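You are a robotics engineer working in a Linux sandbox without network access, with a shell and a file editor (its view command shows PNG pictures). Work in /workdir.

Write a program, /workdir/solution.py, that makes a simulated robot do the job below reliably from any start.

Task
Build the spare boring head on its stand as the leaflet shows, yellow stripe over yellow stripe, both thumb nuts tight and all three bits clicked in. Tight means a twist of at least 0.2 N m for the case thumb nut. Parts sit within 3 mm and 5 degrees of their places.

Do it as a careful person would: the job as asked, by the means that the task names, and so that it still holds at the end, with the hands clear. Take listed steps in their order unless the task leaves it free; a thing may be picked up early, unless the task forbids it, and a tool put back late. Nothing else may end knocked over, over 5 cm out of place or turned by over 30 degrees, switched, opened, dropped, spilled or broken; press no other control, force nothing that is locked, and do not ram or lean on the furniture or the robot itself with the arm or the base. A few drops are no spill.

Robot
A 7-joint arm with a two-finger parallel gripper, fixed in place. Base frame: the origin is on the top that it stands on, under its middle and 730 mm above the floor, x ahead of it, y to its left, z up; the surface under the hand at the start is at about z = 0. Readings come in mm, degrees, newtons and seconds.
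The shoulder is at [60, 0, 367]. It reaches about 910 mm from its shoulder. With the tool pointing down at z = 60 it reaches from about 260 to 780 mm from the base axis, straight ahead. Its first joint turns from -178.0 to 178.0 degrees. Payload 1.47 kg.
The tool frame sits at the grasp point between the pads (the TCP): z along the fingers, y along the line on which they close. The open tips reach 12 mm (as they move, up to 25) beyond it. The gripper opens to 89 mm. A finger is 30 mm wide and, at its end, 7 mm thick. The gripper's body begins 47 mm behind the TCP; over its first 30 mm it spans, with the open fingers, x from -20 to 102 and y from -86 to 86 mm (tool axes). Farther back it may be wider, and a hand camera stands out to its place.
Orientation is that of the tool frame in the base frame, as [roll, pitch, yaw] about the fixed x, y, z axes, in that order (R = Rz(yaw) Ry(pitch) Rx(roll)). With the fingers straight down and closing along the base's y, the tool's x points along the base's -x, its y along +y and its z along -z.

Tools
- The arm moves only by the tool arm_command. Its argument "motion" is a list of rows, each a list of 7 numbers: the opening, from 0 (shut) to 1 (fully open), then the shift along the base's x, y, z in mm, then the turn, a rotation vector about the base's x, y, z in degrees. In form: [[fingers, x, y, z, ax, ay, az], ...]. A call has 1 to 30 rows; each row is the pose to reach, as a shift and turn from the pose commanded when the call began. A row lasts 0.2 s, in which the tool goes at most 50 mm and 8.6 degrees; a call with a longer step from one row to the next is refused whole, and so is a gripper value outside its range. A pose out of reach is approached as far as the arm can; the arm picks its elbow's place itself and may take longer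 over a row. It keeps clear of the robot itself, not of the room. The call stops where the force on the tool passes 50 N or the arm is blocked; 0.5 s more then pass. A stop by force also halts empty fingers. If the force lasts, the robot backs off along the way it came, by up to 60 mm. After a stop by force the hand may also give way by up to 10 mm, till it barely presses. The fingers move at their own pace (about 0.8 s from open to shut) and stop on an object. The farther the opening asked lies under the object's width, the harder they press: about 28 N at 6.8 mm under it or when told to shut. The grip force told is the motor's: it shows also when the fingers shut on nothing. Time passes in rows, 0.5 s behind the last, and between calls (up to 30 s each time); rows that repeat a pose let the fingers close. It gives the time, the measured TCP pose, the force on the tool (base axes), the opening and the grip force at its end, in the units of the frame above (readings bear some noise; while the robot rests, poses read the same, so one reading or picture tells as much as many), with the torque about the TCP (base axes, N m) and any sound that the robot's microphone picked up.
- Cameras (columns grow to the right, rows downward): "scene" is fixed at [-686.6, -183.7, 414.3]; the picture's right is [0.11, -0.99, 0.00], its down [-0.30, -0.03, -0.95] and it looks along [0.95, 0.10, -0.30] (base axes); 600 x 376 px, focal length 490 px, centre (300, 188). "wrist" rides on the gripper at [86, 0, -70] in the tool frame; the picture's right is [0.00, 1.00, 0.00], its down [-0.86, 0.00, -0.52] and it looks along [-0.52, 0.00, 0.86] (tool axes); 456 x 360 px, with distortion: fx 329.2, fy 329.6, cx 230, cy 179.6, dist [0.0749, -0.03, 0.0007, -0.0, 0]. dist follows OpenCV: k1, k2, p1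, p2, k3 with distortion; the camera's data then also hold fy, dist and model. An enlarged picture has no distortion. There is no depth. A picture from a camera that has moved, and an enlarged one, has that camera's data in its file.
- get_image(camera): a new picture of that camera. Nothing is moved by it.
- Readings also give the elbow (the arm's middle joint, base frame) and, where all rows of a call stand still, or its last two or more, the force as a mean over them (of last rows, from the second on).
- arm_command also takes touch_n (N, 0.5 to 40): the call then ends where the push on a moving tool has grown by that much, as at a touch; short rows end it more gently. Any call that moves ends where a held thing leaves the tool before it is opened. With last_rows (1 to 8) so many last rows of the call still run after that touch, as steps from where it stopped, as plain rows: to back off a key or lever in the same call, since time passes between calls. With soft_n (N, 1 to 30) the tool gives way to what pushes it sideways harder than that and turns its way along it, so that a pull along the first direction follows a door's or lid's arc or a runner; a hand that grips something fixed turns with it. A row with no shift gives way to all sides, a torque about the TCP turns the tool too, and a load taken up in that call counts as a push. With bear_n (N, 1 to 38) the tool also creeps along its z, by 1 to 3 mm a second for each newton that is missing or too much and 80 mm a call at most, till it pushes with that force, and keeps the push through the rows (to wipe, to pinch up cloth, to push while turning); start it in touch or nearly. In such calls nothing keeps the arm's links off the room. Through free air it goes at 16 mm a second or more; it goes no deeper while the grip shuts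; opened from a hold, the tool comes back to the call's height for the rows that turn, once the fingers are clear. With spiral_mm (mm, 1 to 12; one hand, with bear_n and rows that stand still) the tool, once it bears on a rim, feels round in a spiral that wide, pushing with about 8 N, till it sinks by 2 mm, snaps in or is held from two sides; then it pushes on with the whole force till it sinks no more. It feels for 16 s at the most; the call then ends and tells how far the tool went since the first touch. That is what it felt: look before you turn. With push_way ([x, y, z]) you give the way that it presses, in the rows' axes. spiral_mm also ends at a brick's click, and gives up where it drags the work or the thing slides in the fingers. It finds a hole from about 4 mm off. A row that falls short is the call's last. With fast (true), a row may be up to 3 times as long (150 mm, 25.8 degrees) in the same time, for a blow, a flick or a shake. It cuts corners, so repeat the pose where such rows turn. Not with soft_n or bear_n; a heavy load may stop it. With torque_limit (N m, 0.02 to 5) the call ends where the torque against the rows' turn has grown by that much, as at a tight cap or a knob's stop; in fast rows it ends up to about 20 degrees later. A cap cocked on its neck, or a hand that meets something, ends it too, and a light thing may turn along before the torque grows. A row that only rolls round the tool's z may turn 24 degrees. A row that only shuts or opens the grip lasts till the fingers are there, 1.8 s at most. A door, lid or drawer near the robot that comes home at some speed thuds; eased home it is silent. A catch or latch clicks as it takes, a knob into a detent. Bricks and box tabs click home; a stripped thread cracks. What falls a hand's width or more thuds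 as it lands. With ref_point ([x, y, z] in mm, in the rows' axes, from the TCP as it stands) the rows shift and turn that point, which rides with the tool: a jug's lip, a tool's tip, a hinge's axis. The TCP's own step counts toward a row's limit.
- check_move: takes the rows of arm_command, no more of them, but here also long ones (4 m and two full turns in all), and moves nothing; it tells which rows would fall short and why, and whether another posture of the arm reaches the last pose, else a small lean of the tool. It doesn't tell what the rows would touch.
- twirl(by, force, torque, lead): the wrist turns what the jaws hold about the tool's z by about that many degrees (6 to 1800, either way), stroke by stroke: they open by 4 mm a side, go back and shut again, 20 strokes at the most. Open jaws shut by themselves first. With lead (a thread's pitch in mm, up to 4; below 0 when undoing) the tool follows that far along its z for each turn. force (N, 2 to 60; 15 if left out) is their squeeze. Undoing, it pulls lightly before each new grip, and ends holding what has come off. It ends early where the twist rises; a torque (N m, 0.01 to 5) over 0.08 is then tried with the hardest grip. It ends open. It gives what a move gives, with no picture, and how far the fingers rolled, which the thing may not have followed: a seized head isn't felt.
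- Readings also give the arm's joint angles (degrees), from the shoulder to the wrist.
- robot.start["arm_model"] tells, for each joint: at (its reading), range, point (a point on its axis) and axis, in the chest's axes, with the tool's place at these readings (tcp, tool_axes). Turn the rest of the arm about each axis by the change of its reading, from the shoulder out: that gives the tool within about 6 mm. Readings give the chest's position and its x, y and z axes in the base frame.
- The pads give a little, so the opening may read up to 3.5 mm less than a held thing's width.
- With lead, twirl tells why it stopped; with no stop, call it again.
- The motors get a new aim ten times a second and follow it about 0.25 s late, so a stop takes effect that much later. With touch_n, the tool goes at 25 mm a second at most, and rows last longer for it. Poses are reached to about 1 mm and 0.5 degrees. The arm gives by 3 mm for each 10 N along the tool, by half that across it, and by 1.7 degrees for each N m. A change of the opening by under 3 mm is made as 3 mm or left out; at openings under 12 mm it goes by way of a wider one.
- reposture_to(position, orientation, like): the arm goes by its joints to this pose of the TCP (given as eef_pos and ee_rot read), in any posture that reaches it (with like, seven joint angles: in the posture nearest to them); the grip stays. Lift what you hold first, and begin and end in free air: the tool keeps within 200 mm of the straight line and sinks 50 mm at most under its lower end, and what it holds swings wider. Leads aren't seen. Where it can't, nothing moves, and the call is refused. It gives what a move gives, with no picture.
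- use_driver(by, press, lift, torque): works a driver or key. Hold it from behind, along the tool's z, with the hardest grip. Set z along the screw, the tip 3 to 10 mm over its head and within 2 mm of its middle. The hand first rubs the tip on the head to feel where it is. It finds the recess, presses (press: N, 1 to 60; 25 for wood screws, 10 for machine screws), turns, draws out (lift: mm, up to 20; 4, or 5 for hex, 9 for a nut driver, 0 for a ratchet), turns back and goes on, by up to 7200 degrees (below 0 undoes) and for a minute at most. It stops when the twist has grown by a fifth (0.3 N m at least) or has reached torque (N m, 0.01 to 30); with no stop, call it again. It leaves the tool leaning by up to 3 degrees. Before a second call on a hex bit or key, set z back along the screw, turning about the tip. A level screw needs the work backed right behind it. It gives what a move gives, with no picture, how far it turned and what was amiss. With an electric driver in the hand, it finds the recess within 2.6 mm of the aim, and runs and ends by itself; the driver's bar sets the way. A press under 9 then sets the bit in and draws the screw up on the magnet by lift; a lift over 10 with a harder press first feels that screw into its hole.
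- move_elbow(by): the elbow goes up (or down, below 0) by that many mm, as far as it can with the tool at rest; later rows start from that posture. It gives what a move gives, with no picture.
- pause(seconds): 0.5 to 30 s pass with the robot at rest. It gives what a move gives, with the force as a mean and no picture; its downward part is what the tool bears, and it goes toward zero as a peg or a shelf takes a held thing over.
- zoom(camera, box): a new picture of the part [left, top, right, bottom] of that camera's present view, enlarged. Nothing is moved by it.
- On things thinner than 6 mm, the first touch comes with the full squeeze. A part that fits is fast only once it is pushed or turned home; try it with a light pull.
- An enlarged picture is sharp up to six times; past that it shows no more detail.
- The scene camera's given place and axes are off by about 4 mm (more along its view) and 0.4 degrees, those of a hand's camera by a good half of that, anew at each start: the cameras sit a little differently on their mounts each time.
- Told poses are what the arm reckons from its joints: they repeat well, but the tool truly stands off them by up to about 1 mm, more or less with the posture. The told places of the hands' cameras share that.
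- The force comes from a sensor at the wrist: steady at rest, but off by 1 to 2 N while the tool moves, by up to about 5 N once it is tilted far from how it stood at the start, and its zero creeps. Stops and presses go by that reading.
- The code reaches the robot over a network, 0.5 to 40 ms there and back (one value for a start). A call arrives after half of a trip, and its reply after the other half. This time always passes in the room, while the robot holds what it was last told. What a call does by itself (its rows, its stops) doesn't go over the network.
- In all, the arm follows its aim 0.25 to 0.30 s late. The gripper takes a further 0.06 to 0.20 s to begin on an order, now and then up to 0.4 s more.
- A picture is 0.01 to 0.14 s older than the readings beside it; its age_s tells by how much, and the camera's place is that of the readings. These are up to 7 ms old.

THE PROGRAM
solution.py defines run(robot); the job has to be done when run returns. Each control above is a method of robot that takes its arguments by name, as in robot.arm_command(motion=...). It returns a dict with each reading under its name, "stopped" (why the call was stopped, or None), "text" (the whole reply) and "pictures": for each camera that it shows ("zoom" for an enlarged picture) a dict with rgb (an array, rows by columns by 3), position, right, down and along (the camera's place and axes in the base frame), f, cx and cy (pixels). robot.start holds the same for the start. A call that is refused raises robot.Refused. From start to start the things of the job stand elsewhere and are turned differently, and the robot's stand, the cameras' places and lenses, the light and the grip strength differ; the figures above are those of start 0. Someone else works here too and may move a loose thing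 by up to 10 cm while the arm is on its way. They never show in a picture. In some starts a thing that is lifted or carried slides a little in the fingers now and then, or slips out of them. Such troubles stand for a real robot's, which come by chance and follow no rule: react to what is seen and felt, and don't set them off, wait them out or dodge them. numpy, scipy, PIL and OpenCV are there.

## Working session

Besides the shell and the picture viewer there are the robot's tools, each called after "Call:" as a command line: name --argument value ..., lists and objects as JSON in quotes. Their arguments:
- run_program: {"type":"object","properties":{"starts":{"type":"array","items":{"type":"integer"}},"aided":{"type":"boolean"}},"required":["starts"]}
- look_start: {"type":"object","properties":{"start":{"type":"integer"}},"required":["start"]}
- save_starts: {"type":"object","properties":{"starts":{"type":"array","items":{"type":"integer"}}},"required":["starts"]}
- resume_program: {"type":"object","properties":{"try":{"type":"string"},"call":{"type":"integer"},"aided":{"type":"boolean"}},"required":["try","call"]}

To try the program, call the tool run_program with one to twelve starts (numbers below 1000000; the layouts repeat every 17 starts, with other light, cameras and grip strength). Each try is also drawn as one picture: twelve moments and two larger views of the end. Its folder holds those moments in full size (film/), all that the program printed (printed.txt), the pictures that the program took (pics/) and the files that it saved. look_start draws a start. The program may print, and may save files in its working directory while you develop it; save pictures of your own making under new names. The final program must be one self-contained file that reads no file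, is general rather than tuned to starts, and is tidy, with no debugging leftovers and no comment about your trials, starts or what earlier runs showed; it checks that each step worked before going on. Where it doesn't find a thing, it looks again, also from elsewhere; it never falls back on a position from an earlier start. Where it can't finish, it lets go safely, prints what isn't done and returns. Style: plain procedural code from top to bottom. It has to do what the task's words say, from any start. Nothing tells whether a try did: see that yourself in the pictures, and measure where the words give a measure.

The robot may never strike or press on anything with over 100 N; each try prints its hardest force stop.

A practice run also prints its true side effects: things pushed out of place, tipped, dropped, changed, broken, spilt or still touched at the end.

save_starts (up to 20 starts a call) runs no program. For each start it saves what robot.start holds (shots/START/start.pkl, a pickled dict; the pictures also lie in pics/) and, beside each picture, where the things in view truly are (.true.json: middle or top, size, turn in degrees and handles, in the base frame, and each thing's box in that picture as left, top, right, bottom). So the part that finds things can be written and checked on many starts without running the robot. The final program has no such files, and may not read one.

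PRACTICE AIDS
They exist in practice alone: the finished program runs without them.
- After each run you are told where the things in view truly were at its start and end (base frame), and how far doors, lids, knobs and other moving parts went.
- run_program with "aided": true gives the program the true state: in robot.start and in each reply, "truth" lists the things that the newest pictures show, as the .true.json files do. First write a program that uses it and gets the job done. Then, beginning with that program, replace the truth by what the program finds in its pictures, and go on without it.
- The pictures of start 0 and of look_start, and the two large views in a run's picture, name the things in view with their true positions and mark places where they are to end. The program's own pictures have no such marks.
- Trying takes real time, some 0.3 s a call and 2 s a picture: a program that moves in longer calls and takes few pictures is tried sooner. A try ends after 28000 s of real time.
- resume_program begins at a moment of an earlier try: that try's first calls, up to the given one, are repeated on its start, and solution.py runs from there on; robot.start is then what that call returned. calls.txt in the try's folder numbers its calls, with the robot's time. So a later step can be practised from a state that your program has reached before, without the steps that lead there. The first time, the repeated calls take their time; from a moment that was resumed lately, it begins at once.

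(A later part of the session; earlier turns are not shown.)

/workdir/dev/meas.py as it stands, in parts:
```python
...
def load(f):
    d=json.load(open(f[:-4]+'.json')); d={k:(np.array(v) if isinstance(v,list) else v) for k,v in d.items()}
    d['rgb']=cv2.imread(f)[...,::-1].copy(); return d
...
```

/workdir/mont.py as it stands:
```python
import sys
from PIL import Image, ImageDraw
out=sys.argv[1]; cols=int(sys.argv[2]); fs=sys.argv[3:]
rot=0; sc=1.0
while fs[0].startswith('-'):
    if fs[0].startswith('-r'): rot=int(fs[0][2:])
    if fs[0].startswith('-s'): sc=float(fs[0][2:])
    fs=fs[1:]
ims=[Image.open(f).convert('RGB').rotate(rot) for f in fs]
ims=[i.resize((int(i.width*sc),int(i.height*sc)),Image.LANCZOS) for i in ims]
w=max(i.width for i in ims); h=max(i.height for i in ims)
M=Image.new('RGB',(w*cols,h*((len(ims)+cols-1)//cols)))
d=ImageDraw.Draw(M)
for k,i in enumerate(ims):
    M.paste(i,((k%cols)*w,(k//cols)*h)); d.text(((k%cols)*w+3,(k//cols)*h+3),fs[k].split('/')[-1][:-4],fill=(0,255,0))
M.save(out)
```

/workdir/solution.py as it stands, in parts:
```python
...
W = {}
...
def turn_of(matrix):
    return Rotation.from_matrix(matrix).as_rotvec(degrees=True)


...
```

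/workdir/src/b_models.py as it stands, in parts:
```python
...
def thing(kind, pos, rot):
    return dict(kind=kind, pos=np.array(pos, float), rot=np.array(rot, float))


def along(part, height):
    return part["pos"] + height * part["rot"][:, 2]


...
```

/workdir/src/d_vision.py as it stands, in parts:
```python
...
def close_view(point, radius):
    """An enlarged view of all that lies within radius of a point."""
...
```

```bash
cd /workdir; cat dev/lib.py dev/t3.py dev/base0.py solution.py
```

```text
import pickle,sys,time,glob,json
exec(''.join(open(f).read() for f in sorted(glob.glob('/workdir/src/*.py'))))
np.set_printoptions(suppress=True,precision=2,linewidth=170)
def draw(view,items,sc=1.0,col=(0,255,0)):
    im=cv2.resize(view['rgb'],None,fx=sc,fy=sc,interpolation=cv2.INTER_CUBIC).copy()
    for it in items:
        P,_=visible_edges(it,view,max(0.7,3*pixel_size(view,middle(it))/sc))
        for u in (project(view,P)+.5)*sc-.5: im[int(np.clip(round(u[1]),0,im.shape[0]-1)),int(np.clip(round(u[0]),0,im.shape[1]-1))]=col
    return im
def show(ims,cols,out='/workdir/pics/m.png'):
    h=max(i.shape[0] for i in ims); w=max(i.shape[1] for i in ims); M=np.zeros((h*((len(ims)+cols-1)//cols),w*cols,3),np.uint8)
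    for k,i in enumerate(ims): M[k//cols*h:k//cols*h+i.shape[0],k%cols*w:k%cols*w+i.shape[1]]=i
    cv2.imwrite(out,M[...,::-1])
def loadpic(f,width=88.8):
    d=json.load(open(f[:-4]+'.json')); return make_view(cv2.imread(f)[...,::-1].copy(),d,d['f'],[d['cx'],d['cy']],width)
def yaw_of(it): return round(float(bearing_of(it['rot'][:,0])),1)
W['mount error']=np.zeros(6)
exec(open('/workdir/dev/lib.py').read())
ims=[]
for run in ('010_start2','010_start34'):
    D=pickle.load(open(f'/workdir/runs/{run}/pano.pkl','rb')); t=time.time()
    views=[join_tiles([d['pic'] for d in D if d['k']==k],88.8) for k in range(9)]
    W['things']=[]; W['stand']=find_stand(views); print(W['stand']['pos'],yaw_of(W['stand']),W['stand']['match'],time.time()-t)
    W['leaflet']=L=find_leaflet(views); print(at(L,0,-96,0),yaw_of(L),L['match'],time.time()-t)
    find_walls(views); print(W['bench'],len(W['walls']),time.time()-t)
    for k in ('spindle holder','bit holder','case'):
        s=find_slab(k,views); print(k,s and (s['pos'],yaw_of(s),s['match']),time.time()-t)
        if s: W['things'].append(s)
    ims+=[draw(v,[W['stand'],L]+W['things']) for v in (views[0],views[2] if run[-1]=='2' else views[6])]
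show(ims,2)
import numpy as np, pickle, time
from scipy.spatial.transform import Rotation as Ro
S = {}
def Rof(r): return Ro.from_euler('xyz', r["ee_rot"], degrees=True).as_matrix()
def init(robot):
    S['robot']=robot; S['r']=robot.start; S['p']=np.array(robot.start['eef_pos']); S['R']=Rof(robot.start); S['g']=1.0
def down(yaw, tilt=0):
    """tool x points along yaw; tilt>0 turns the camera view toward straight down"""
    return (Ro.from_euler('z',yaw,degrees=True)*Ro.from_euler('x',180,degrees=True)*Ro.from_euler('y',tilt,degrees=True)).as_matrix()
def rows_to(p,R,g,step=45,astep=8,hold=1):
    d=np.array(p,float)-S['p']; rv=Ro.from_matrix(R@S['R'].T).as_rotvec(degrees=True)
    n=int(max(1,np.ceil(np.linalg.norm(d)/step),np.ceil(np.linalg.norm(rv)/astep)))
    return [[g,*(d*k/n),*(rv*k/n)] for k in list(range(1,n+1))+[n]*hold]
def go(p=None,R=None,g=None,step=45,astep=8,hold=1,**kw):
    p=S['p'] if p is None else np.array(p,float); R=S['R'] if R is None else R; g=S['g'] if g is None else g
    while True:
        rows=rows_to(p,R,g,step,astep,hold); part=rows[:30]
        r=S['robot'].arm_command(motion=[[float(v) for v in x] for x in part],**kw)
        S['r']=r; S['g']=g
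        if r['stopped'] or np.linalg.norm(np.array(r['eef_pos'])-S['p']-np.array(part[-1][1:4]))>8:
            print('STOP',r['text']); S['p']=np.array(r['eef_pos']); S['R']=Rof(r); return r
        S['p']=S['p']+np.array(part[-1][1:4]); S['R']=Ro.from_rotvec(part[-1][4:],degrees=True).as_matrix()@S['R']
        if len(rows)<=30: return r
CAM=np.array([86,0,-70.]); ALONG=np.array([-0.517,0,0.856])
def view_pose(t,yaw,tilt,dist):
    R=down(yaw,tilt); return np.array(t,float)-R@(CAM+ALONG*dist),R
def zoomc(z,cx=228,cy=180):
    w,h=228/z,180/z
    return S['robot'].zoom(camera='wrist',box=[cx-w,cy-h,cx+w,cy+h])
def brief(r): return ' | '.join(l for l in r['text'].split('\n') if not l.startswith(('chest','elbow')))
"""Builds the spare boring head on its stand, step by step as the leaflet shows.

Lengths are in mm, angles in degrees, forces in newtons, all in the base frame.
"""
import cv2
import numpy as np
from scipy import ndimage
from scipy.optimize import least_squares
from scipy.spatial.transform import Rotation

UP = np.array([0.0, 0.0, 1.0])

# What is known about the robot and the room during one run.
W = {}


# ---------------------------------------------------------------- small geometry

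def unit(v):
    v = np.asarray(v, float)
    return v / np.maximum(np.linalg.norm(v, axis=-1, keepdims=True), 1e-9)


def turn(vector):
    """Rotation matrix of a rotation vector in degrees."""
    return Rotation.from_rotvec(vector, degrees=True).as_matrix()


def turn_of(matrix):
    return Rotation.from_matrix(matrix).as_rotvec(degrees=True)


def about_z(angle):
    return turn([0.0, 0.0, angle])


def heading(angle):
    return np.array([np.cos(np.radians(angle)), np.sin(np.radians(angle)), 0.0])


def bearing_of(v):
    return np.degrees(np.arctan2(v[..., 1], v[..., 0]))


def wrap(angle):
    return (angle + 180.0) % 360.0 - 180.0


def angle_between(a, b):
    return np.degrees(np.arccos(np.clip(np.sum(unit(a) * unit(b), axis=-1), -1.0, 1.0)))


def frame_along(axis):
    """A rotation whose z is the given axis."""
    z = unit(axis)
    y = unit(np.cross(z, [1.0, 0.0, 0.0] if abs(z[2]) > 0.9 else -UP))
    return np.column_stack([np.cross(y, z), y, z])


def pointing_down(yaw, tilt=0.0):
    """Tool axes with the fingers down and the camera towards yaw; tilt leans the fingers towards it."""
    return about_z(yaw) @ turn([180.0, 0.0, 0.0]) @ turn([0.0, tilt, 0.0])


# ---------------------------------------------------------------- the arm's model

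COLUMN = np.array([60.0, 0.0, 0.0])


def learn_arm(start):
    model = start["arm_model"]
    chest = np.array(start["chest position"])
    W["zero"] = np.array(model["at"])
    W["limits"] = np.array(model["range"])
    W["axes"] = unit(model["axis"])
    W["pivots"] = np.array(model["point"]) + chest
    W["tcp"] = np.array(model["tcp"]) + chest
    W["tool"] = Rotation.from_matrix(np.array(model["tool_axes"]).T).as_matrix()


def forward(q):
    """TCP, tool axes, joint pivots and joint axes for rows of joint angles."""
    q = np.atleast_2d(q)
    rot, shift = np.tile(np.eye(3), (len(q), 1, 1)), np.zeros((len(q), 3))
    pivots, axes = [], []
    for j in range(7):
        pivot = shift + rot @ W["pivots"][j]
        pivots.append(pivot)
        axes.append(rot @ W["axes"][j])
        rot = rot @ turn((q[:, j] - W["zero"][j])[:, None] * W["axes"][j])
        shift = pivot - rot @ W["pivots"][j]
    return shift + rot @ W["tcp"], rot @ W["tool"], np.stack(pivots, 1), np.stack(axes, 1)


def inverse(p, rot, near=None):
    """Elbow-up joint angles for rows of poses, and which of them are comfortably in reach."""
    p, rot = np.atleast_2d(p), np.reshape(rot, (-1, 3, 3))
    if near is None:
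        azimuth = bearing_of(p - 247.0 * rot[:, :, 2] - COLUMN)
        q = np.tile([0.0, 10.0, 0.0, 125.0, 0.0, 45.0, 0.0], (len(p), 1))
        q[:, 0] = azimuth
        q[:, 6] = wrap(azimuth - bearing_of(np.cross(rot[:, :, 1], -UP)))
    else:
        q = np.array(np.broadcast_to(near, (len(p), 7)), float)
    free = [0, 1, 3, 4, 5, 6]
    busy = np.arange(len(p))
    for _ in range(25):
        tcp, tool, pivots, axes = forward(q[busy])
        miss = np.hstack([(p[busy] - tcp) / 300.0, np.radians(turn_of(rot[busy] @ tool.transpose(0, 2, 1)))])
        jac = np.concatenate([np.cross(axes, tcp[:, None] - pivots) / 300.0, axes], axis=2)[:, free]
        step = np.linalg.solve(jac @ jac.transpose(0, 2, 1) + 1e-3 * np.eye(6), jac @ miss[:, :, None])[:, :, 0]
        step *= np.minimum(1.0, 0.5 / np.maximum(np.abs(step).max(axis=1, keepdims=True), 1e-9))
        q[busy[:, None], free] += np.degrees(step)
        busy = busy[np.linalg.norm(miss, axis=1) > 1e-3]
        if not len(busy):
            break
    if near is None:
        q[:, [0, 4, 6]] = wrap(q[:, [0, 4, 6]])
    good = np.all((q > W["limits"][:, 0] + 4.0) & (q < W["limits"][:, 1] - 4.0), axis=1)
    good &= (q[:, 3] > 36.0) & (np.abs(q[:, 5]) > 12.0)
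    good[busy] = False
    return q, good
import pickle
def swing(robot,q):
    p,R,_,_=forward(q)
    return robot.reposture_to(position=p[0].tolist(),orientation=Rotation.from_matrix(R[0]).as_euler('xyz',degrees=True).tolist(),like=[float(v) for v in q])
def run(robot):
    learn_arm(robot.start)
    p=np.array(robot.start['eef_pos']); az=float(np.clip(bearing_of(p-COLUMN),-50,50))
    sign=np.sign(robot.start['joint angles'][6])
    q,g=inverse(COLUMN+240*heading(az)+450*UP,pointing_down(az)); q=q[0]
    out=[]
    for k in range(9):
        q[6]=sign*(168-42*k)
        r=swing(robot,q)
        if k in(0,8) or r['stopped']: print(r['time_s'],r['joint angles'],q.round(1),r['stopped'],[l for l in r['text'].split('\n') if 'leant' in l or 'press' in l])
        for y in (0,180):
            for x in (0,228):
                z=robot.zoom(camera='wrist',box=[x,y,x+228,y+180]); out.append(dict(pic=z['pictures']['zoom'],truth=z.get('truth'),p=r['eef_pos'],rot=r['ee_rot'],k=k))
    pickle.dump(out,open('pano.pkl','wb'))
```

View /workdir/pics/m.png

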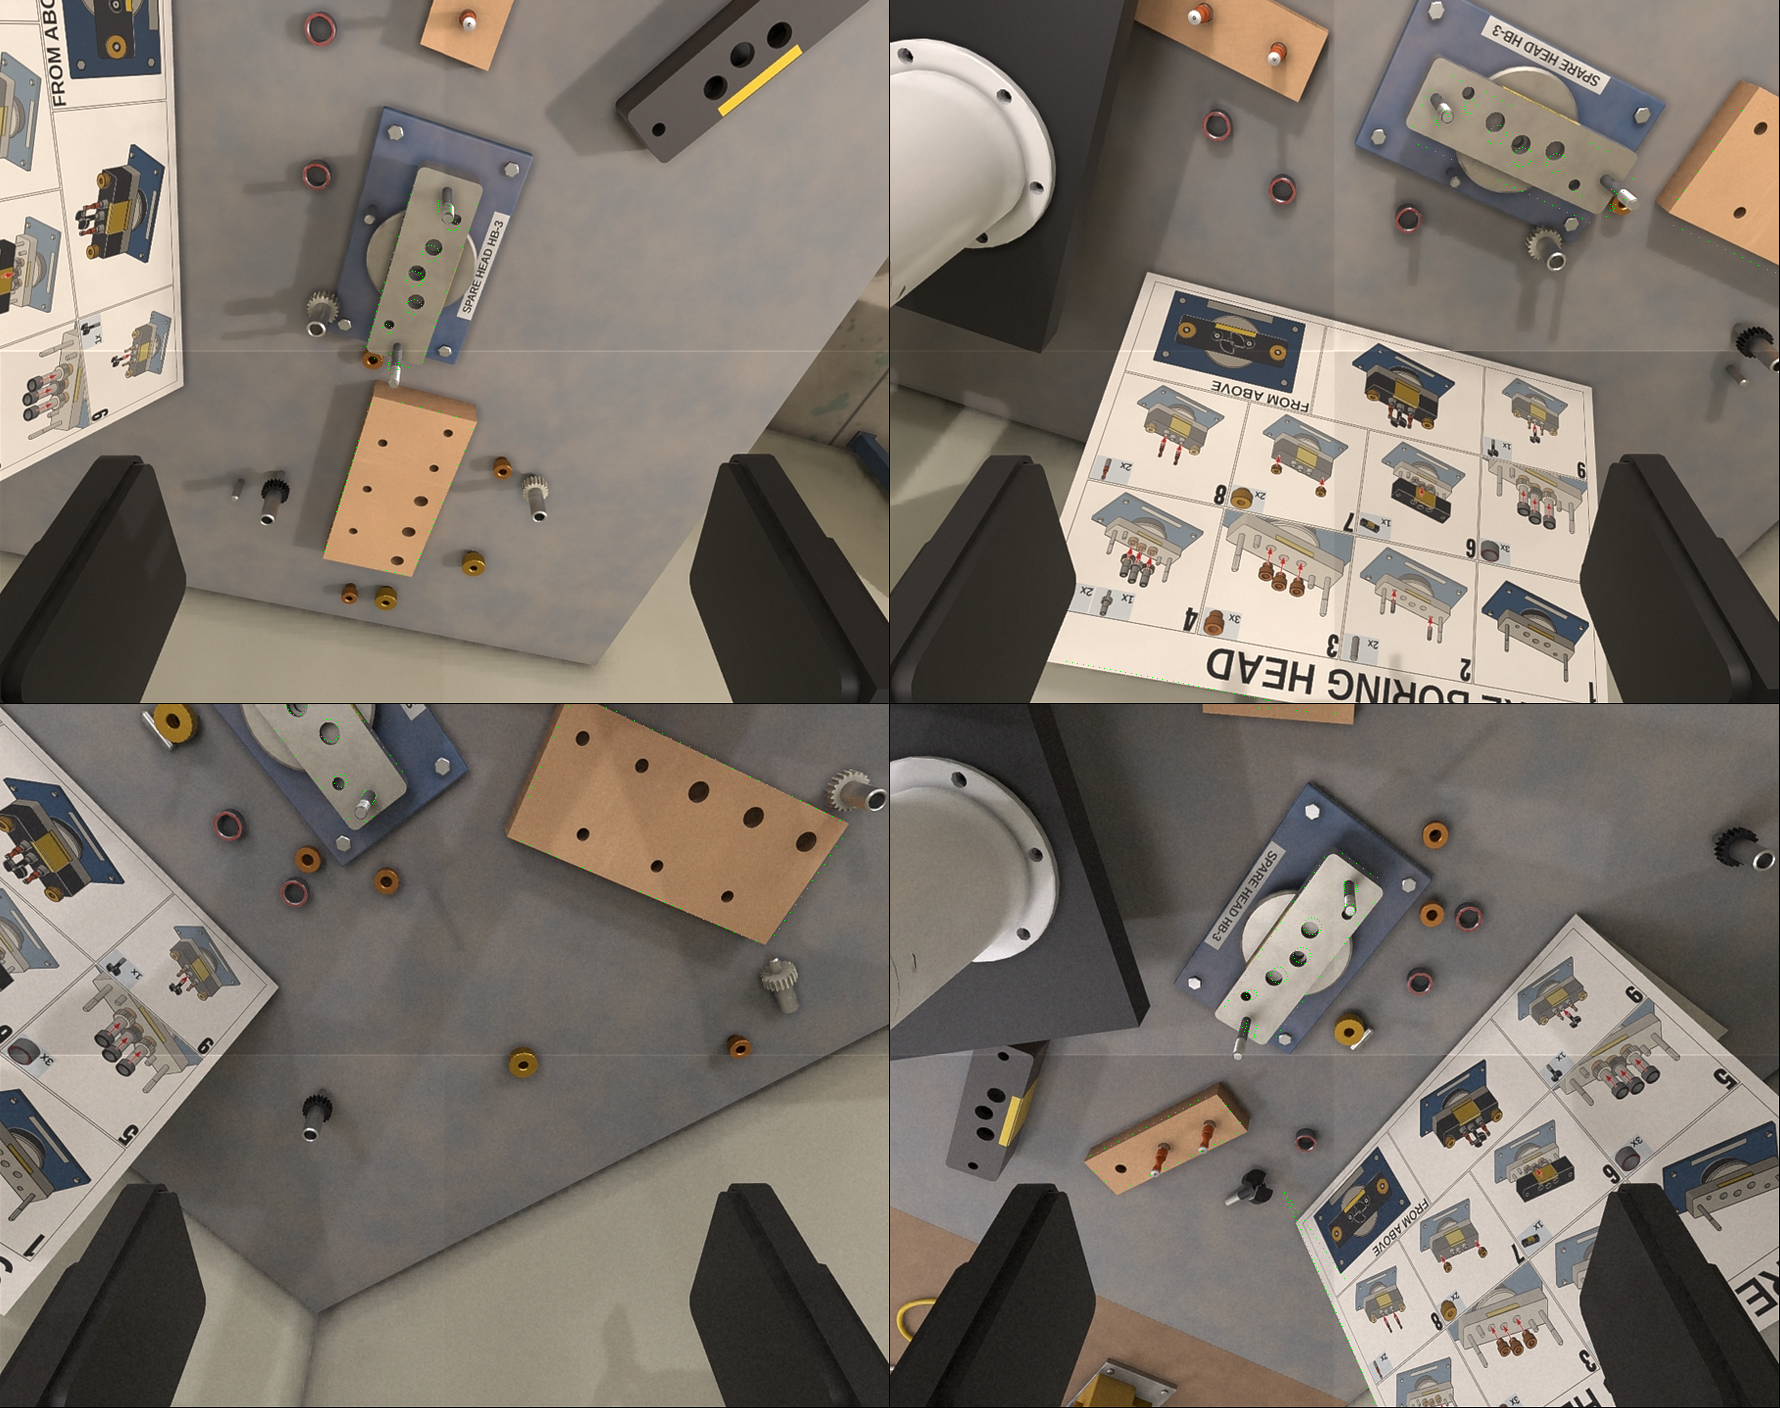

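```bash
cd /workdir; ls runs/009_start11 | head -30; cat runs/009_start11/calls.txt | tail -30 | cut -c1-150; ls shots/11 shots/11/pics; python3 -c "
import json
d=json.load(open('shots/11/pics/000_scene.true.json'))
print(json.dumps(d)[:1800])"; cat runs/009_start11/solution.py 2>/dev/null | tail -70
```

```text
calls.txt
film
film.png
pics
printed.txt
solution.py
122 172.0 s arm_command
123 174.2 s arm_command
124 176.3 s arm_command
125 178.3 s arm_command
126 179.8 s arm_command
127 179.8 s zoom
128 181.0 s arm_command
129 181.9 s arm_command
130 183.5 s arm_command
131 185.1 s arm_command
132 186.6 s arm_command
133 188.0 s arm_command
134 189.5 s arm_command
135 189.5 s zoom
136 191.2 s arm_command
137 192.8 s arm_command
138 192.8 s zoom
139 194.8 s arm_command
140 196.9 s arm_command
141 199.1 s arm_command
142 201.2 s arm_command
143 203.7 s arm_command
144 205.0 s arm_command
145 205.1 s zoom
146 206.2 s arm_command
147 207.8 s arm_command
148 209.9 s arm_command
149 209.9 s zoom
150 213.1 s arm_command
151 213.1 s zoom
shots/11:
pics
start.pkl

shots/11/pics:
000_scene.json
000_scene.png
000_scene.true.json
000_wrist.json
000_wrist.png
000_wrist.true.json
{"time_s": 0.0, "things": [{"name": "bronze bush", "centre": [615.0, -36.0, 9.0], "size": [19.0, 19.0, 18.0], "yaw": -2.0, "tilt": 180, "foot_top_z": [0.0, 18.0], "box": [179, 217, 187, 227]}, {"name": "side spindle", "centre": [689.0, -342.0, 30.0], "size": [24.0, 24.0, 59.0], "yaw": 128.0, "tilt": 0, "foot_top_z": [0.0, 59.0], "box": [302, 189, 313, 212]}, {"name": "needle bearing", "centre": [270.0, -335.0, 6.0], "size": [21.0, 21.0, 12.0], "yaw": -155.0, "tilt": 0, "foot_top_z": [0.0, 12.0], "box": [332, 269, 345, 277]}, {"name": "bronze bush", "centre": [552.0, -284.0, 9.0], "size": [19.0, 19.0, 18.0],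 "yaw": -74.0, "tilt": 0, "foot_top_z": [0.0, 18.0]}, {"name": "drive spindle", "centre": [432.0, -407.0, 34.0], "size": [24.0, 24.0, 68.0], "yaw": -155.0, "tilt": 0, "foot_top_z": [0.0, 68.0], "box": [351, 212, 364, 245]}, {"name": "needle bearing", "centre": [383.0, -388.0, 6.0], "size": [21.0, 21.0, 12.0], "yaw": 7.0, "tilt": 0, "foot_top_z": [0.0, 12.0], "box": [348, 246, 359, 255]}, {"name": "bronze bush", "centre": [554.0, -399.0, 9.0], "size": [19.0, 19.0, 18.0], "yaw": -153.0, "tilt": 0, "foot_top_z": [0.0, 18.0]}, {"name": "side spindle", "centre": [493.0, -377.0, 30.0], "size": [24.0, 24.0, 59.0], "yaw": 88.0, "tilt": 0, "foot_top_z": [0.0, 59.0], "box": [330, 209, 343, 236]}, {"name": "needle bearing", "centre": [275.0, -395.0, 6.0], "size": [21.0, 21.0, 12.0], "yaw": -58.0, "tilt": 0, "foot_top_z": [0.0, 12.0], "box": [366, 266, 378, 277]}, {"name": "dowel pin", "centre": [655.0, -407.0, 14.0], "size": [8.0, 8.0, 28.0], "yaw": -51.0, "tilt": 0, "foot_top_z": [0.0, 28.0]}, {"name": "dowel pin", "centre": [634.0, -353.0, 14.0], "size": [8.0, 8.0, 28.0], "yaw": 119.0, "tilt": 0, "foot_top_z": [0.0, 28.0]}, {"name": "gear case", "centre": [259.0, -84.0, 20.0],
import numpy as np, pickle, time
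from scipy.spatial.transform import Rotation as Ro
S = {}
def Rof(r): return Ro.from_euler('xyz', r["ee_rot"], degrees=True).as_matrix()
def init(robot):
    S['robot']=robot; S['r']=robot.start; S['p']=np.array(robot.start['eef_pos']); S['R']=Rof(robot.start); S['g']=1.0
def down(yaw, tilt=0):
    """tool x points along yaw; tilt>0 turns the camera view toward straight down"""
    return (Ro.from_euler('z',yaw,degrees=True)*Ro.from_euler('x',180,degrees=True)*Ro.from_euler('y',tilt,degrees=True)).as_matrix()
def rows_to(p,R,g,step=45,astep=8,hold=1):
    d=np.array(p,float)-S['p']; rv=Ro.from_matrix(R@S['R'].T).as_rotvec(degrees=True)
    n=int(max(1,np.ceil(np.linalg.norm(d)/step),np.ceil(np.linalg.norm(rv)/astep)))
    return [[g,*(d*k/n),*(rv*k/n)] for k in list(range(1,n+1))+[n]*hold]
def go(p=None,R=None,g=None,step=45,astep=8,hold=1,**kw):
    p=S['p'] if p is None else np.array(p,float); R=S['R'] if R is None else R; g=S['g'] if g is None else g
    while True:
        rows=rows_to(p,R,g,step,astep,hold); part=rows[:30]
        r=S['robot'].arm_command(motion=[[float(v) for v in x] for x in part],**kw)
        S['r']=r; S['g']=g
        if r['stopped'] or np.linalg.norm(np.array(r['eef_pos'])-S['p']-np.array(part[-1][1:4]))>8:
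            print('STOP',r['text']); S['p']=np.array(r['eef_pos']); S['R']=Rof(r); return r
        S['p']=S['p']+np.array(part[-1][1:4]); S['R']=Ro.from_rotvec(part[-1][4:],degrees=True).as_matrix()@S['R']
        if len(rows)<=30: return r
CAM=np.array([86,0,-70.]); ALONG=np.array([-0.517,0,0.856])
def view_pose(t,yaw,tilt,dist):
    R=down(yaw,tilt); return np.array(t,float)-R@(CAM+ALONG*dist),R
def zoomc(z,cx=228,cy=180):
    w,h=228/z,180/z
    return S['robot'].zoom(camera='wrist',box=[cx-w,cy-h,cx+w,cy+h])
def brief(r): return ' | '.join(l for l in r['text'].split('\n') if not l.startswith(('chest','elbow')))
def tip(w): return 12+np.sqrt(55**2-(w/2-8.99)**2)-42.04
def b(r):
    ex=[l for l in r['text'].split('\n') if not l.startswith(('chest','elbow','joint','time_s','eef','ee_rot','ft_force','moment','grip_'))]
    return f"t{r['time_s']} p{r['eef_pos']} r{r['ee_rot']} F{r['ft_force']} M{r['moment']} w{r['grip_width']} gf{r['grip_force']} {ex}"
ST=np.array([399.65,-258.6])
def sync(r): S['p']=np.array(r['eef_pos']); S['R']=Rof(r)
def touch(dz,n=6,step=3,**kw):
    k=int(np.ceil(abs(dz)/step)); r=S['robot'].arm_command(motion=[[S['g'],0,0,-dz*(i+1)/k,0,0,0] for i in range(k)],touch_n=n,**kw)
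    if r['stopped']: sync(r)
    else: S['p']=S['p']-[0,0,dz]
    print('  touch',b(r)); return r
def bear(n,rows=8,**kw):
    r=S['robot'].arm_command(motion=[[S['g'],0,0,0,0,0,0]]*rows,bear_n=n,**kw); sync(r); print('  bear',n,b(r)); return r
def pic(): S['robot'].zoom(camera='wrist',box=[130,202,330,360])
def pick(name,xy,w,ztip,yaw=0,op=14):
    print(name); z=ztip+tip(w)
    go([S['p'][0],S['p'][1],200]); go([*xy,200],down(yaw),g=min(1,(w+op)/89)); go([*xy,z+25]); go([*xy,z],step=10,hold=2)
    r=go(g=0); print('  grip',b(r)); r=go([*xy,200]); print('  lift',b(r)); pic(); return z
def put(xy,zt,w,yaw=0,depth=30,force=(10,20,30)):
    go([*(ST+xy),200],down(yaw)); r=go([*(ST+xy),zt+6],hold=3); print('  over, first contact at',round(zt,1),b(r)); pic()
    touch(depth+6)
    for n in force: bear(n)
    r=go(g=(w+7)/89,hold=2); print('  open',b(r)); r=go(S['p']+[0,0,30],step=10); pic(); go([S['p'][0],S['p'][1],200])
def run(robot):
    init(robot)
    go([330,-250,330]); robot.reposture_to(position=[400,-250,300],orientation=[180,0,0],like=[-36,-10,0,130,0,50,-36]); S['p']=np.array([400,-250,300.]); S['R']=down(0)
    z=pick('pin',[634,-353],8,18); put(np.array([50,-12]),z+58,8,depth=17)
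    z=pick('pin',[655,-407],8,18); put(np.array([-50,12]),z+58,8,depth=17)
    z=pick('bush',[552,-284],19,10); put(np.array([0,-3]),z+58,19,depth=11)
    z=pick('bush',[554,-399],19,10); put(np.array([24,3]),z+58,19,yaw=14,depth=11)
    z=pick('drive',[432,-407],14,46); put(np.array([0,-3]),z+68,14,depth=28)
    z=pick('side',[493,-377],14,37); put(np.array([24,3]),z+68,14,yaw=14,depth=20)
    z=pick('bearing',[383,-388],21,2.5); put(np.array([0,-3]),z+113,21,depth=36)
    z=pick('bearing',[270,-335],21,2.5); put(np.array([24,3]),z+113,21,yaw=14,depth=36)
    p,R=view_pose([400,-258,80],90,-25,330); go([400,-200,250],down(45)); go(p,R); zoomc(3); go([400,-200,250],down(0))
    print([(t["name"],t["centre"],t["tilt"]) for t in zoomc(1.5)["truth"]])
```

```bash
cd /workdir; grep -n "" runs/009_start11/printed.txt | tail -32 | cut -c1-260; sed -n 100,151p runs/009_start11/calls.txt | awk '{printf "%s:%s ",$1,substr($4,1,3)}'; python3 -c "
import json
for f in ('scene','wrist'):
  d=json.load(open('shots/11/pics/000_%s.true.json'%f))
  for t in d['things']: print(t['name'],t.get('centre'),t.get('yaw'),t.get('tilt'),[k for k in t if k not in('name','centre','size','yaw','tilt','foot_top_z','box')])
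  break"
```

```text
132:moment: [-0.01, 0.04, 0.0]
133:grip_width: 28.1
134:grip_force: 0.1
135:joint angles: [-31.5, 13.4, -5.7, 137.6, 2.0, 29.2, -38.7]
136:elbow: [158.9, -67.1, 640.1]
137:joints allow a turn about the tool's z of: [260.0, -180.0]
138:chest position: [-0.1, 0.1, 367.0]
139:chest axes: [[1.0, 0.0, 0.0], [0.0, 1.0, 0.0], [0.0, 0.0, 1.0]]
140:stops so far: 1, the hardest at 50 N
141:bearing
142:  grip t188.0 p[270.6, -335.3, 27.2] r[-179.9, -0.1, 0.0] F[-0.1, -0.4, -0.1] M[0.04, 0.0, 0.01] w20.9 gf27.5 ['mean force: [-0.01, -0.3, -0.02]', 'stops so far: 1, the hardest at 50 N']
143:  lift t189.5 p[269.9, -335.2, 200.1] r[-179.9, -0.1, 0.0] F[0.2, -0.3, -0.1] M[0.02, 0.03, 0.01] w20.9 gf27.5 ['stops so far: 1, the hardest at 50 N']
144:  over, first contact at 140.4 t192.8 p[423.8, -256.2, 146.5] r[-179.9, 0.1, 14.0] F[0.3, -0.3, -0.1] M[0.03, 0.05, 0.01] w20.9 gf27.8 ['mean force: [0.28, -0.34, -0.38]', 'stops so far: 1, the hardest at 50 N']
145:  touch t194.8 p[424.5, -256.2, 131.3] r[-179.9, 0.1, 14.0] F[0.1, -0.1, 0.2] M[0.03, 0.01, 0.0] w20.9 gf27.4 ['stops so far: 1, the hardest at 50 N', "stopped in row 7: the force on the tool changed by as much as was asked; the commanded pose now lies on 
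146:  bear 10 t196.9 p[425.7, -257.0, 129.9] r[179.9, -0.2, 14.0] F[-0.7, 1.0, 9.1] M[-0.02, 0.05, 0.01] w20.9 gf27.4 ['mean force: [-0.55, 1.32, 8.43]', 'stops so far: 1, the hardest at 50 N']
147:  bear 20 t199.1 p[426.3, -257.4, 119.8] r[179.9, -0.2, 14.1] F[-1.8, 2.3, 15.1] M[0.11, 0.09, 0.01] w20.9 gf27.4 ['mean force: [-1.57, 1.71, 14.36]', 'stops so far: 1, the hardest at 50 N']
148:  bear 30 t201.2 p[427.4, -257.0, 101.0] r[179.9, -0.3, 14.1] F[-4.5, 5.8, 25.7] M[0.16, 0.16, 0.03] w20.5 gf28.0 ['mean force: [-2.48, 3.85, 19.95]', 'stops so far: 1, the hardest at 50 N']
149:  open t203.7 p[426.9, -257.0, 101.3] r[179.8, -0.4, 14.1] F[0.5, -0.3, 0.2] M[0.02, 0.09, 0.0] w28.1 gf0.2 ['mean force: [0.42, -0.13, 0.3]', 'stops so far: 1, the hardest at 50 N']
150:STOP time_s: 205.0
151:eef_pos: [423.3, -255.5, 117.3]
152:ee_rot: [180.0, 0.1, 14.1]
153:ft_force: [-0.3, 0.0, 0.0]
154:moment: [-0.02, -0.03, 0.0]
155:grip_width: 28.1
156:grip_force: 0.0
157:joint angles: [-27.4, 17.9, -7.3, 134.2, 4.6, 28.2, -52.5]
158:elbow: [181.0, -70.1, 630.0]
159:joints allow a turn about the tool's z of: [270.0, -170.0]
160:chest position: [-0.1, 0.1, 367.0]
161:chest axes: [[1.0, 0.0, 0.0], [0.0, 1.0, 0.0], [0.0, 0.0, 1.0]]
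162:stops so far: 1, the hardest at 50 N
163:[('bronze bush', [615.0, -36.0, 9.0], 180), ('side spindle', [689.0, -342.0, 30.0], 0), ('needle bearing', [425.0, -255.0, 97.0], 3), ('bronze bush', [400.0, -261.0, 56.0], 1), ('drive spindle', [401.0, -262.0, 75.0], 1), ('needle bearing', [401.0, -262.0,
100:arm 101:arm 102:zoo 103:arm 104:arm 105:arm 106:arm 107:arm 108:arm 109:zoo 110:arm 111:arm 112:arm 113:arm 114:arm 115:arm 116:arm 117:zoo 118:arm 119:arm 120:zoo 121:arm 122:arm 123:arm 124:arm 125:arm 126:arm 127:zoo 128:arm 129:arm 130:arm 131:arm 132:arm 133:arm 134:arm 135:zoo 136:arm 137:arm 138:zoo 139:arm 140:arm 141:arm 142:arm 143:arm 144:arm 145:zoo 146:arm 147:arm 148:arm 149:zoo 150:arm 151:zoo bronze bush [615.0, -36.0, 9.0] -2.0 180 []
side spindle [689.0, -342.0, 30.0] 128.0 0 []
needle bearing [270.0, -335.0, 6.0] -155.0 0 []
bronze bush [552.0, -284.0, 9.0] -74.0 0 []
drive spindle [432.0, -407.0, 34.0] -155.0 0 []
needle bearing [383.0, -388.0, 6.0] 7.0 0 []
bronze bush [554.0, -399.0, 9.0] -153.0 0 []
side spindle [493.0, -377.0, 30.0] 88.0 0 []
needle bearing [275.0, -395.0, 6.0] -58.0 0 []
dowel pin [655.0, -407.0, 14.0] -51.0 0 []
dowel pin [634.0, -353.0, 14.0] 119.0 0 []
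gear case [259.0, -84.0, 20.0] -156.0 0 []
case thumb nut [511.0, -175.0, 9.0] 19.0 0 []
case thumb nut [576.0, -350.0, 9.0] 120.0 0 []
dowel drill [202.0, -323.0, 34.0] 100.0 0 []
hinge cup bit [74.0, -204.0, 12.0] -105.0 75 []
```

```bash
cd /workdir; cat > dev/build.py <<'E'
import sys,glob
src=''.join(open(f).read() for f in sorted(glob.glob('/workdir/src/*.py')))
for extra in sys.argv[1:]: src+='\n'+open(extra).read()
open('/workdir/solution.py','w').write(src)
E
cat > dev/x0.py <<'E'
def measured_pose():
    return np.array(W["now"]["eef_pos"]), Rotation.from_euler("xyz", W["now"]["ee_rot"], degrees=True).as_matrix()
def b(r):
    ex=[l[:230] for l in r['text'].split('\n') if not l.startswith(('chest','elbow','joint','time_s','eef','ee_rot','ft_force','moment','grip_','stops so'))]
    return f"p{r['eef_pos']} r{r['ee_rot']} F{r['ft_force']} M{r['moment']} w{r['grip_width']} gf{r['grip_force']} {ex}"
def rel(d=(0,0,0),rv=(0,0,0),g=None,n=None,hold=2,say=None,**kw):
    g=W['g'] if g is None else g; W['g']=g; d=np.array(d,float); rv=np.array(rv,float)
    n=n or int(max(1,np.ceil(np.linalg.norm(d)/40),np.ceil(np.linalg.norm(rv)/8)))
    r=W['robot'].arm_command(motion=[[float(g),*map(float,d*k/n),*map(float,rv*k/n)] for k in list(range(1,n+1))+[n]*hold],**kw); W['now']=r
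    if say is not None or r['stopped']: print(say,b(r))
    return r
def to(p,R=None,**kw):
    p0,R0=measured_pose(); return rel(np.array(p)-p0,(0,0,0) if R is None else turn_of(R@R0.T),**kw)
def xinit(robot,g):
    W['robot']=robot; W['now']=robot.start; W['g']=g; W['mount error']=np.zeros(6); np.set_printoptions(suppress=True,precision=2,linewidth=170)
def tru(*names):
    z=W['robot'].zoom(camera='wrist',box=[0,0,456,360])
    print([(t['name'],t['centre'],t.get('tilt')) for t in z['truth'] if any(n in t['name'] for n in names) and t['centre'][2]>40])
def pic(): W['robot'].zoom(camera='wrist',box=[150,220,310,346])
E
cat > dev/x1.py <<'E'
def run(robot):
    xinit(robot,0.0); rel(say='start')
    p,R=measured_pose()
    v=close_view(p+[0,0,-32],22)
    be=fit(thing('bearing',p+[0,0,-27.4],np.eye(3)),[v],(1,1,0.2,1,1,0),1.5)
    sp=fit(thing('drive spindle',[399.65,-261.6,42],np.eye(3)),[v],(1.5,1.5,0,0,0,0),1.5)
    print(be['pos'],be['match'],along(sp,68),sp['match'])
    d=along(sp,68)-be['pos']; rel([d[0],d[1],d[2]+2],say='aligned'); pic()
    for k in range(7): rel([0,0,-2],say=k)
    pic(); tru('bear','spindle')
    rel(g=28/89,hold=3,say='open'); pic(); tru('bear','spindle')
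E
python3 dev/build.py dev/x0.py dev/x1.py
```

```text
(no output)
```

Call:
resume_program --try "009_start11" --call 119 --aided true

```text
start 11: the program ran to its end; ended at 180 s after 16 calls; force stops 1, the hardest at 50 N; side effects: none; picture: runs/011_start11/film.png
truly, at the start (base frame, mm): bronze bush middle [615.0, -36.0, 9.0], turned -2.0 degrees; side spindle middle [689.0, -342.0, 30.0], turned 128.0 degrees; needle bearing middle [270.0, -335.0, 6.0], turned -155.0 degrees; bronze bush middle [552.0, -284.0, 9.0], turned -74.0 degrees; drive spindle middle [432.0, -407.0, 34.0], turned -155.0 degrees; needle bearing middle [383.0, -388.0, 6.0], turned 7.0 degrees; bronze bush middle [554.0, -399.0, 9.0], turned -153.0 degrees; side spindle middle [493.0, -377.0, 30.0], turned 88.0 degrees; needle bearing middle [275.0, -395.0, 6.0], turned -58.0 degrees; dowel pin middle [655.0, -407.0, 14.0], turned -51.0 degrees; dowel pin middle [634.0, -353.0, 14.0], turned 119.0 degrees; gear case middle [259.0, -84.0, 20.0], turned -156.0 degrees; case thumb nut middle [511.0, -175.0, 9.0], turned 19.0 degrees; case thumb nut middle [576.0, -350.0, 9.0], turned 120.0 degrees; dowel drill middle [202.0, -323.0, 34.0], turned 100.0 degrees; hinge cup bit middle [74.0, -204.0, 12.0], turned -105.0 degrees
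truly, at the end (base frame, mm): bronze bush middle [615.0, -36.0, 9.0], turned -2.0 degrees; side spindle middle [689.0, -342.0, 30.0], turned 128.0 degrees; needle bearing middle [270.0, -335.0, 6.0], turned -155.0 degrees; drive spindle middle [400.0, -261.0, 75.0], turned -160.0 degrees; needle bearing middle [401.0, -262.0, 111.0], turned 7.0 degrees; bronze bush middle [424.0, -255.0, 56.0], turned -135.0 degrees; side spindle middle [424.0, -255.0, 80.0], turned 102.0 degrees; needle bearing middle [275.0, -395.0, 6.0], turned -58.0 degrees; dowel pin middle [350.0, -246.0, 58.0], turned -56.0 degrees; dowel pin middle [450.0, -270.0, 58.0], turned 124.0 degrees; gear case middle [259.0, -84.0, 20.0], turned -156.0 degrees; case thumb nut middle [511.0, -175.0, 9.0], turned 19.0 degrees; case thumb nut middle [576.0, -350.0, 9.0], turned 120.0 degrees; dowel drill middle [202.0, -323.0, 34.0], turned 100.0 degrees; hinge cup bit middle [74.0, -204.0, 12.0], turned -105.0 degrees; dowel drill middle [148.0, -333.0, 34.0], turned 100.0 degrees
start p[399.7, -261.4, 145.8] r[179.9, 0.2, -0.2] F[-0.1, -0.3, 0.2] M[0.04, -0.01, 0.0] w20.9 gf28.1 ['mean force: [-0.08, -0.36, 0.2]']
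[ 398.43 -261.07  118.45] 0.6182120280618848 [ 399.38 -261.19  110.  ] 0.6779314634317849
aligned p[400.2, -261.3, 140.1] r[179.9, 0.2, -0.2] F[0.2, -0.1, 0.1] M[-0.01, 0.06, 0.01] w20.9 gf28.1 ['mean force: [0.28, -0.27, -0.15]']
0 p[400.1, -261.4, 137.9] r[179.9, 0.2, -0.2] F[-0.1, -0.2, -0.1] M[0.01, -0.01, 0.02] w20.9 gf28.0 ['mean force: [-0.04, -0.19, -0.09]']
1 p[400.1, -261.4, 135.8] r[179.9, 0.2, -0.2] F[0.1, 0.0, 0.3] M[-0.02, 0.02, 0.0] w20.9 gf28.5 ['mean force: [0.12, -0.06, 0.09]']
2 p[400.5, -261.7, 134.0] r[179.9, 0.1, -0.2] F[0.4, -0.3, 1.2] M[0.01, -0.03, 0.01] w20.9 gf27.8 ['mean force: [0.48, -0.13, 1.12]']
3 p[400.9, -261.9, 133.9] r[179.9, 0.1, -0.2] F[-0.7, 0.7, 4.9] M[0.03, 0.03, 0.01] w20.9 gf28.2 ['mean force: [-0.66, 0.76, 4.87]']
4 p[401.3, -262.1, 132.8] r[179.9, 0.1, -0.2] F[-0.9, 0.8, 6.2] M[0.02, 0.06, 0.01] w20.9 gf28.1 ['mean force: [-0.93, 0.91, 6.03]']
5 p[401.3, -262.2, 132.0] r[179.8, 0.1, -0.2] F[-1.5, 1.1, 9.5] M[0.02, 0.13, 0.0] w20.9 gf27.9 ['mean force: [-1.57, 1.11, 9.3]']
6 p[402.1, -262.7, 131.7] r[179.8, 0.0, -0.2] F[-1.8, 1.8, 12.3] M[0.07, 0.11, -0.01] w20.9 gf27.7 ['mean force: [-1.88, 2.02, 12.34]']
[('drive spindle', [401.0, -262.0, 75.0], 2), ('needle bearing', [401.0, -263.0, 111.0], 0), ('side spindle', [424.0, -255.0, 80.0], 0)]
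open p[402.2, -262.6, 131.7] r[179.9, -0.2, -0.2] F[0.2, -0.1, 0.3] M[0.0, 0.03, 0.0] w27.7 gf0.0 ['mean force: [0.08, 0.02, 0.22]']
[('drive spindle', [400.0, -261.0, 75.0], 1), ('needle bearing', [401.0, -262.0, 111.0], 1), ('side spindle', [424.0, -255.0, 80.0], 0)]
```

```bash
cd /workdir; tail -3 runs/011_start11/calls.txt; ls runs/011_start11/pics; python3 mont.py pics/m.png 3 $(ls runs/011_start11/pics/*.png | sed -n '1p;2p;3p;5p')
```

```text
133 180.3 s arm_command
134 180.3 s zoom
135 180.4 s zoom
148_zoom.json
148_zoom.png
150_zoom.json
150_zoom.png
159_zoom.json
159_zoom.png
160_zoom.json
160_zoom.png
162_zoom.json
162_zoom.png
163_zoom.json
163_zoom.png
```

View /workdir/pics/m.png

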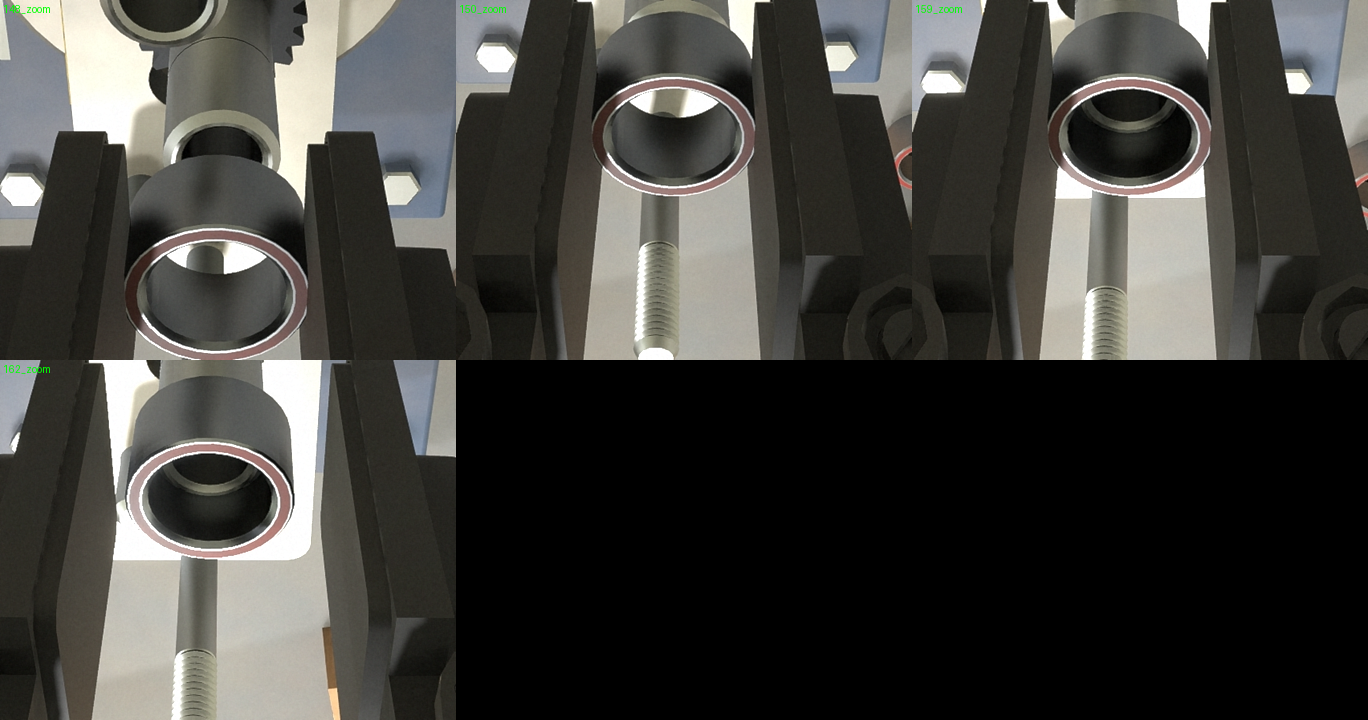

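```bash
cd /workdir; cat > dev/x1.py <<'E'
def run(robot):
    xinit(robot,28/89); rel([0,0,14],say='up')
    to([400.6,-261.6,146],g=16.6/89,hold=4,say='straddle'); pic()
    for k in range(16):
        r=rel([-0.15,0.1,-3],say=k)
        if r['ft_force'][2]>38: break
    pic(); tru('bear','spindle')
    rel([0,0,12],say='up'); tru('bear','spindle'); pic()
E
python3 dev/build.py dev/x0.py dev/x1.py
```

```text
(no output)
```

Call:
resume_program --try "011_start11" --call 133 --aided true

```text
start 11: the program ran to its end; ended at 199 s after 19 calls; force stops 1, the hardest at 50 N; side effects: head spindle1 is still touched; head bearing1 is still touched; picture: runs/012_start11/film.png
truly, at the start (base frame, mm): bronze bush middle [615.0, -36.0, 9.0], turned -2.0 degrees; side spindle middle [689.0, -342.0, 30.0], turned 128.0 degrees; needle bearing middle [270.0, -335.0, 6.0], turned -155.0 degrees; bronze bush middle [552.0, -284.0, 9.0], turned -74.0 degrees; drive spindle middle [432.0, -407.0, 34.0], turned -155.0 degrees; needle bearing middle [383.0, -388.0, 6.0], turned 7.0 degrees; bronze bush middle [554.0, -399.0, 9.0], turned -153.0 degrees; side spindle middle [493.0, -377.0, 30.0], turned 88.0 degrees; needle bearing middle [275.0, -395.0, 6.0], turned -58.0 degrees; dowel pin middle [655.0, -407.0, 14.0], turned -51.0 degrees; dowel pin middle [634.0, -353.0, 14.0], turned 119.0 degrees; gear case middle [259.0, -84.0, 20.0], turned -156.0 degrees; case thumb nut middle [511.0, -175.0, 9.0], turned 19.0 degrees; case thumb nut middle [576.0, -350.0, 9.0], turned 120.0 degrees; dowel drill middle [202.0, -323.0, 34.0], turned 100.0 degrees; hinge cup bit middle [74.0, -204.0, 12.0], turned -105.0 degrees
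truly, at the end (base frame, mm): bronze bush middle [615.0, -36.0, 9.0], turned -2.0 degrees; side spindle middle [689.0, -342.0, 30.0], turned 128.0 degrees; needle bearing middle [270.0, -335.0, 6.0], turned -155.0 degrees; drive spindle middle [401.0, -262.0, 75.0], turned -160.0 degrees; needle bearing middle [403.0, -262.0, 103.0], turned 8.0 degrees; bronze bush middle [424.0, -255.0, 56.0], turned -135.0 degrees; side spindle middle [425.0, -255.0, 80.0], turned 102.0 degrees; needle bearing middle [275.0, -395.0, 6.0], turned -58.0 degrees; dowel pin middle [350.0, -246.0, 58.0], turned -56.0 degrees; dowel pin middle [450.0, -270.0, 58.0], turned 124.0 degrees; gear case middle [259.0, -84.0, 20.0], turned -156.0 degrees; case thumb nut middle [511.0, -175.0, 9.0], turned 19.0 degrees; case thumb nut middle [576.0, -350.0, 9.0], turned 120.0 degrees; dowel drill middle [202.0, -323.0, 34.0], turned 100.0 degrees; hinge cup bit middle [74.0, -204.0, 12.0], turned -105.0 degrees; dowel drill middle [148.0, -333.0, 34.0], turned 100.0 degrees
up p[400.9, -261.5, 139.9] r[-180.0, 0.3, -0.2] F[-0.1, 0.1, 0.2] M[-0.02, -0.01, 0.0] w27.7 gf0.1 ['mean force: [-0.26, -0.01, 0.14]']
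straddle p[400.0, -261.5, 145.5] r[-180.0, 0.3, -0.2] F[-0.1, -0.2, -0.2] M[0.02, -0.01, 0.0] w16.9 gf0.0 ['mean force: [-0.02, -0.05, -0.06]']
0 p[399.9, -261.6, 142.9] r[-180.0, 0.3, -0.2] F[0.4, -0.1, 0.1] M[0.0, 0.06, 0.0] w16.9 gf0.1 ['mean force: [0.31, -0.07, 0.0]']
1 p[400.6, -262.2, 141.6] r[179.9, 0.2, -0.2] F[-0.4, -0.1, 3.6] M[0.03, 0.02, 0.01] w16.9 gf0.0 ['mean force: [-0.28, -0.14, 3.43]']
2 p[401.2, -262.4, 141.3] r[179.8, 0.1, -0.2] F[-1.5, 0.4, 9.4] M[0.09, 0.05, 0.0] w16.9 gf0.0 ['mean force: [-1.52, 0.45, 9.26]']
3 p[401.8, -262.4, 140.2] r[179.8, 0.1, -0.2] F[-1.7, 1.5, 12.7] M[0.1, 0.1, 0.0] w17.3 gf1.5 ['mean force: [-1.79, 1.36, 12.59]']
4 p[401.5, -263.4, 138.2] r[179.7, 0.0, -0.1] F[-3.4, 0.9, 15.8] M[0.09, 0.15, 0.0] w11.5 gf2.6 ['mean force: [-2.72, 1.04, 15.04]']
5 p[401.6, -263.5, 136.7] r[179.5, -0.1, -0.2] F[-3.7, 2.1, 18.6] M[0.13, 0.12, 0.03] w16.9 gf0.8 ['mean force: [-3.46, 1.36, 18.28]']
6 p[401.7, -263.4, 136.0] r[179.6, -0.2, -0.1] F[-4.3, 1.2, 21.9] M[0.1, 0.26, 0.01] w13.0 gf0.8 ['mean force: [-4.34, 1.36, 21.82]']
7 p[401.8, -263.6, 134.2] r[179.6, -0.2, -0.1] F[-5.4, 1.6, 24.7] M[0.18, 0.24, 0.02] w13.0 gf0.8 ['mean force: [-5.48, 1.62, 24.61]']
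8 p[402.3, -263.8, 134.2] r[179.7, -0.2, -0.1] F[-6.8, 3.0, 30.1] M[0.22, 0.29, 0.02] w13.3 gf1.4 ['mean force: [-6.93, 2.89, 30.29]']
9 p[402.9, -263.8, 134.3] r[179.7, -0.2, -0.1] F[-7.9, 4.7, 36.6] M[0.32, 0.4, 0.02] w13.3 gf2.3 ['mean force: [-7.98, 4.59, 36.48]']
10 p[404.8, -263.9, 134.0] r[179.6, -0.4, 0.0] F[-7.5, 6.1, 41.6] M[0.36, 0.39, 0.02] w14.8 gf5.6 ['mean force: [-7.79, 6.34, 41.67]']
[('drive spindle', [402.0, -262.0, 76.0], 5), ('needle bearing', [404.0, -264.0, 103.0], 4), ('side spindle', [425.0, -255.0, 80.0], 0)]
up p[402.8, -262.8, 133.9] r[179.6, -0.4, 0.0] F[-1.1, 0.8, 16.3] M[0.09, 0.06, 0.03] w13.3 gf1.9 ['mean force: [-0.42, 0.65, 16.49]']
[('drive spindle', [401.0, -262.0, 75.0], 2), ('needle bearing', [403.0, -262.0, 103.0], 2), ('side spindle', [425.0, -255.0, 80.0], 0)]
```

```bash
cd /workdir; cat > dev/x1.py <<'E'
def run(robot):
    xinit(robot,0.0); rel()
    p,R=measured_pose()
    v=close_view(p+[0,0,-32],22)
    be=fit(thing('bearing',p+[0,0,-27.4],np.eye(3)),[v],(1,1,0.2,1,1,0),1.5)
    sp=fit(thing('drive spindle',[399.65,-261.6,42],np.eye(3)),[v],(1.5,1.5,0,0,0,0),1.5)
    d=along(sp,68)-be['pos']; rel([d[0],d[1],d[2]-2],n=4,say='aligned')
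    rel(g=26/89,hold=5,say='open'); tru('bear','drive')
    rel(g=0,hold=3,say='shut')
    for k in range(9):
        r=rel([0,0,-2],[0,0,10*(1 if k%4<2 else -1)],n=3,say=k)
        if r['ft_force'][2]>15: break
    tru('bear','drive')
    rel([0,0,2],say='up');rel([0,0,2],say='up');rel([0,0,2],say='up');rel([0,0,2],say='up');rel([0,0,2],say='up'); tru('bear','drive')
E
python3 dev/build.py dev/x0.py dev/x1.py
```

```text
(no output)
```

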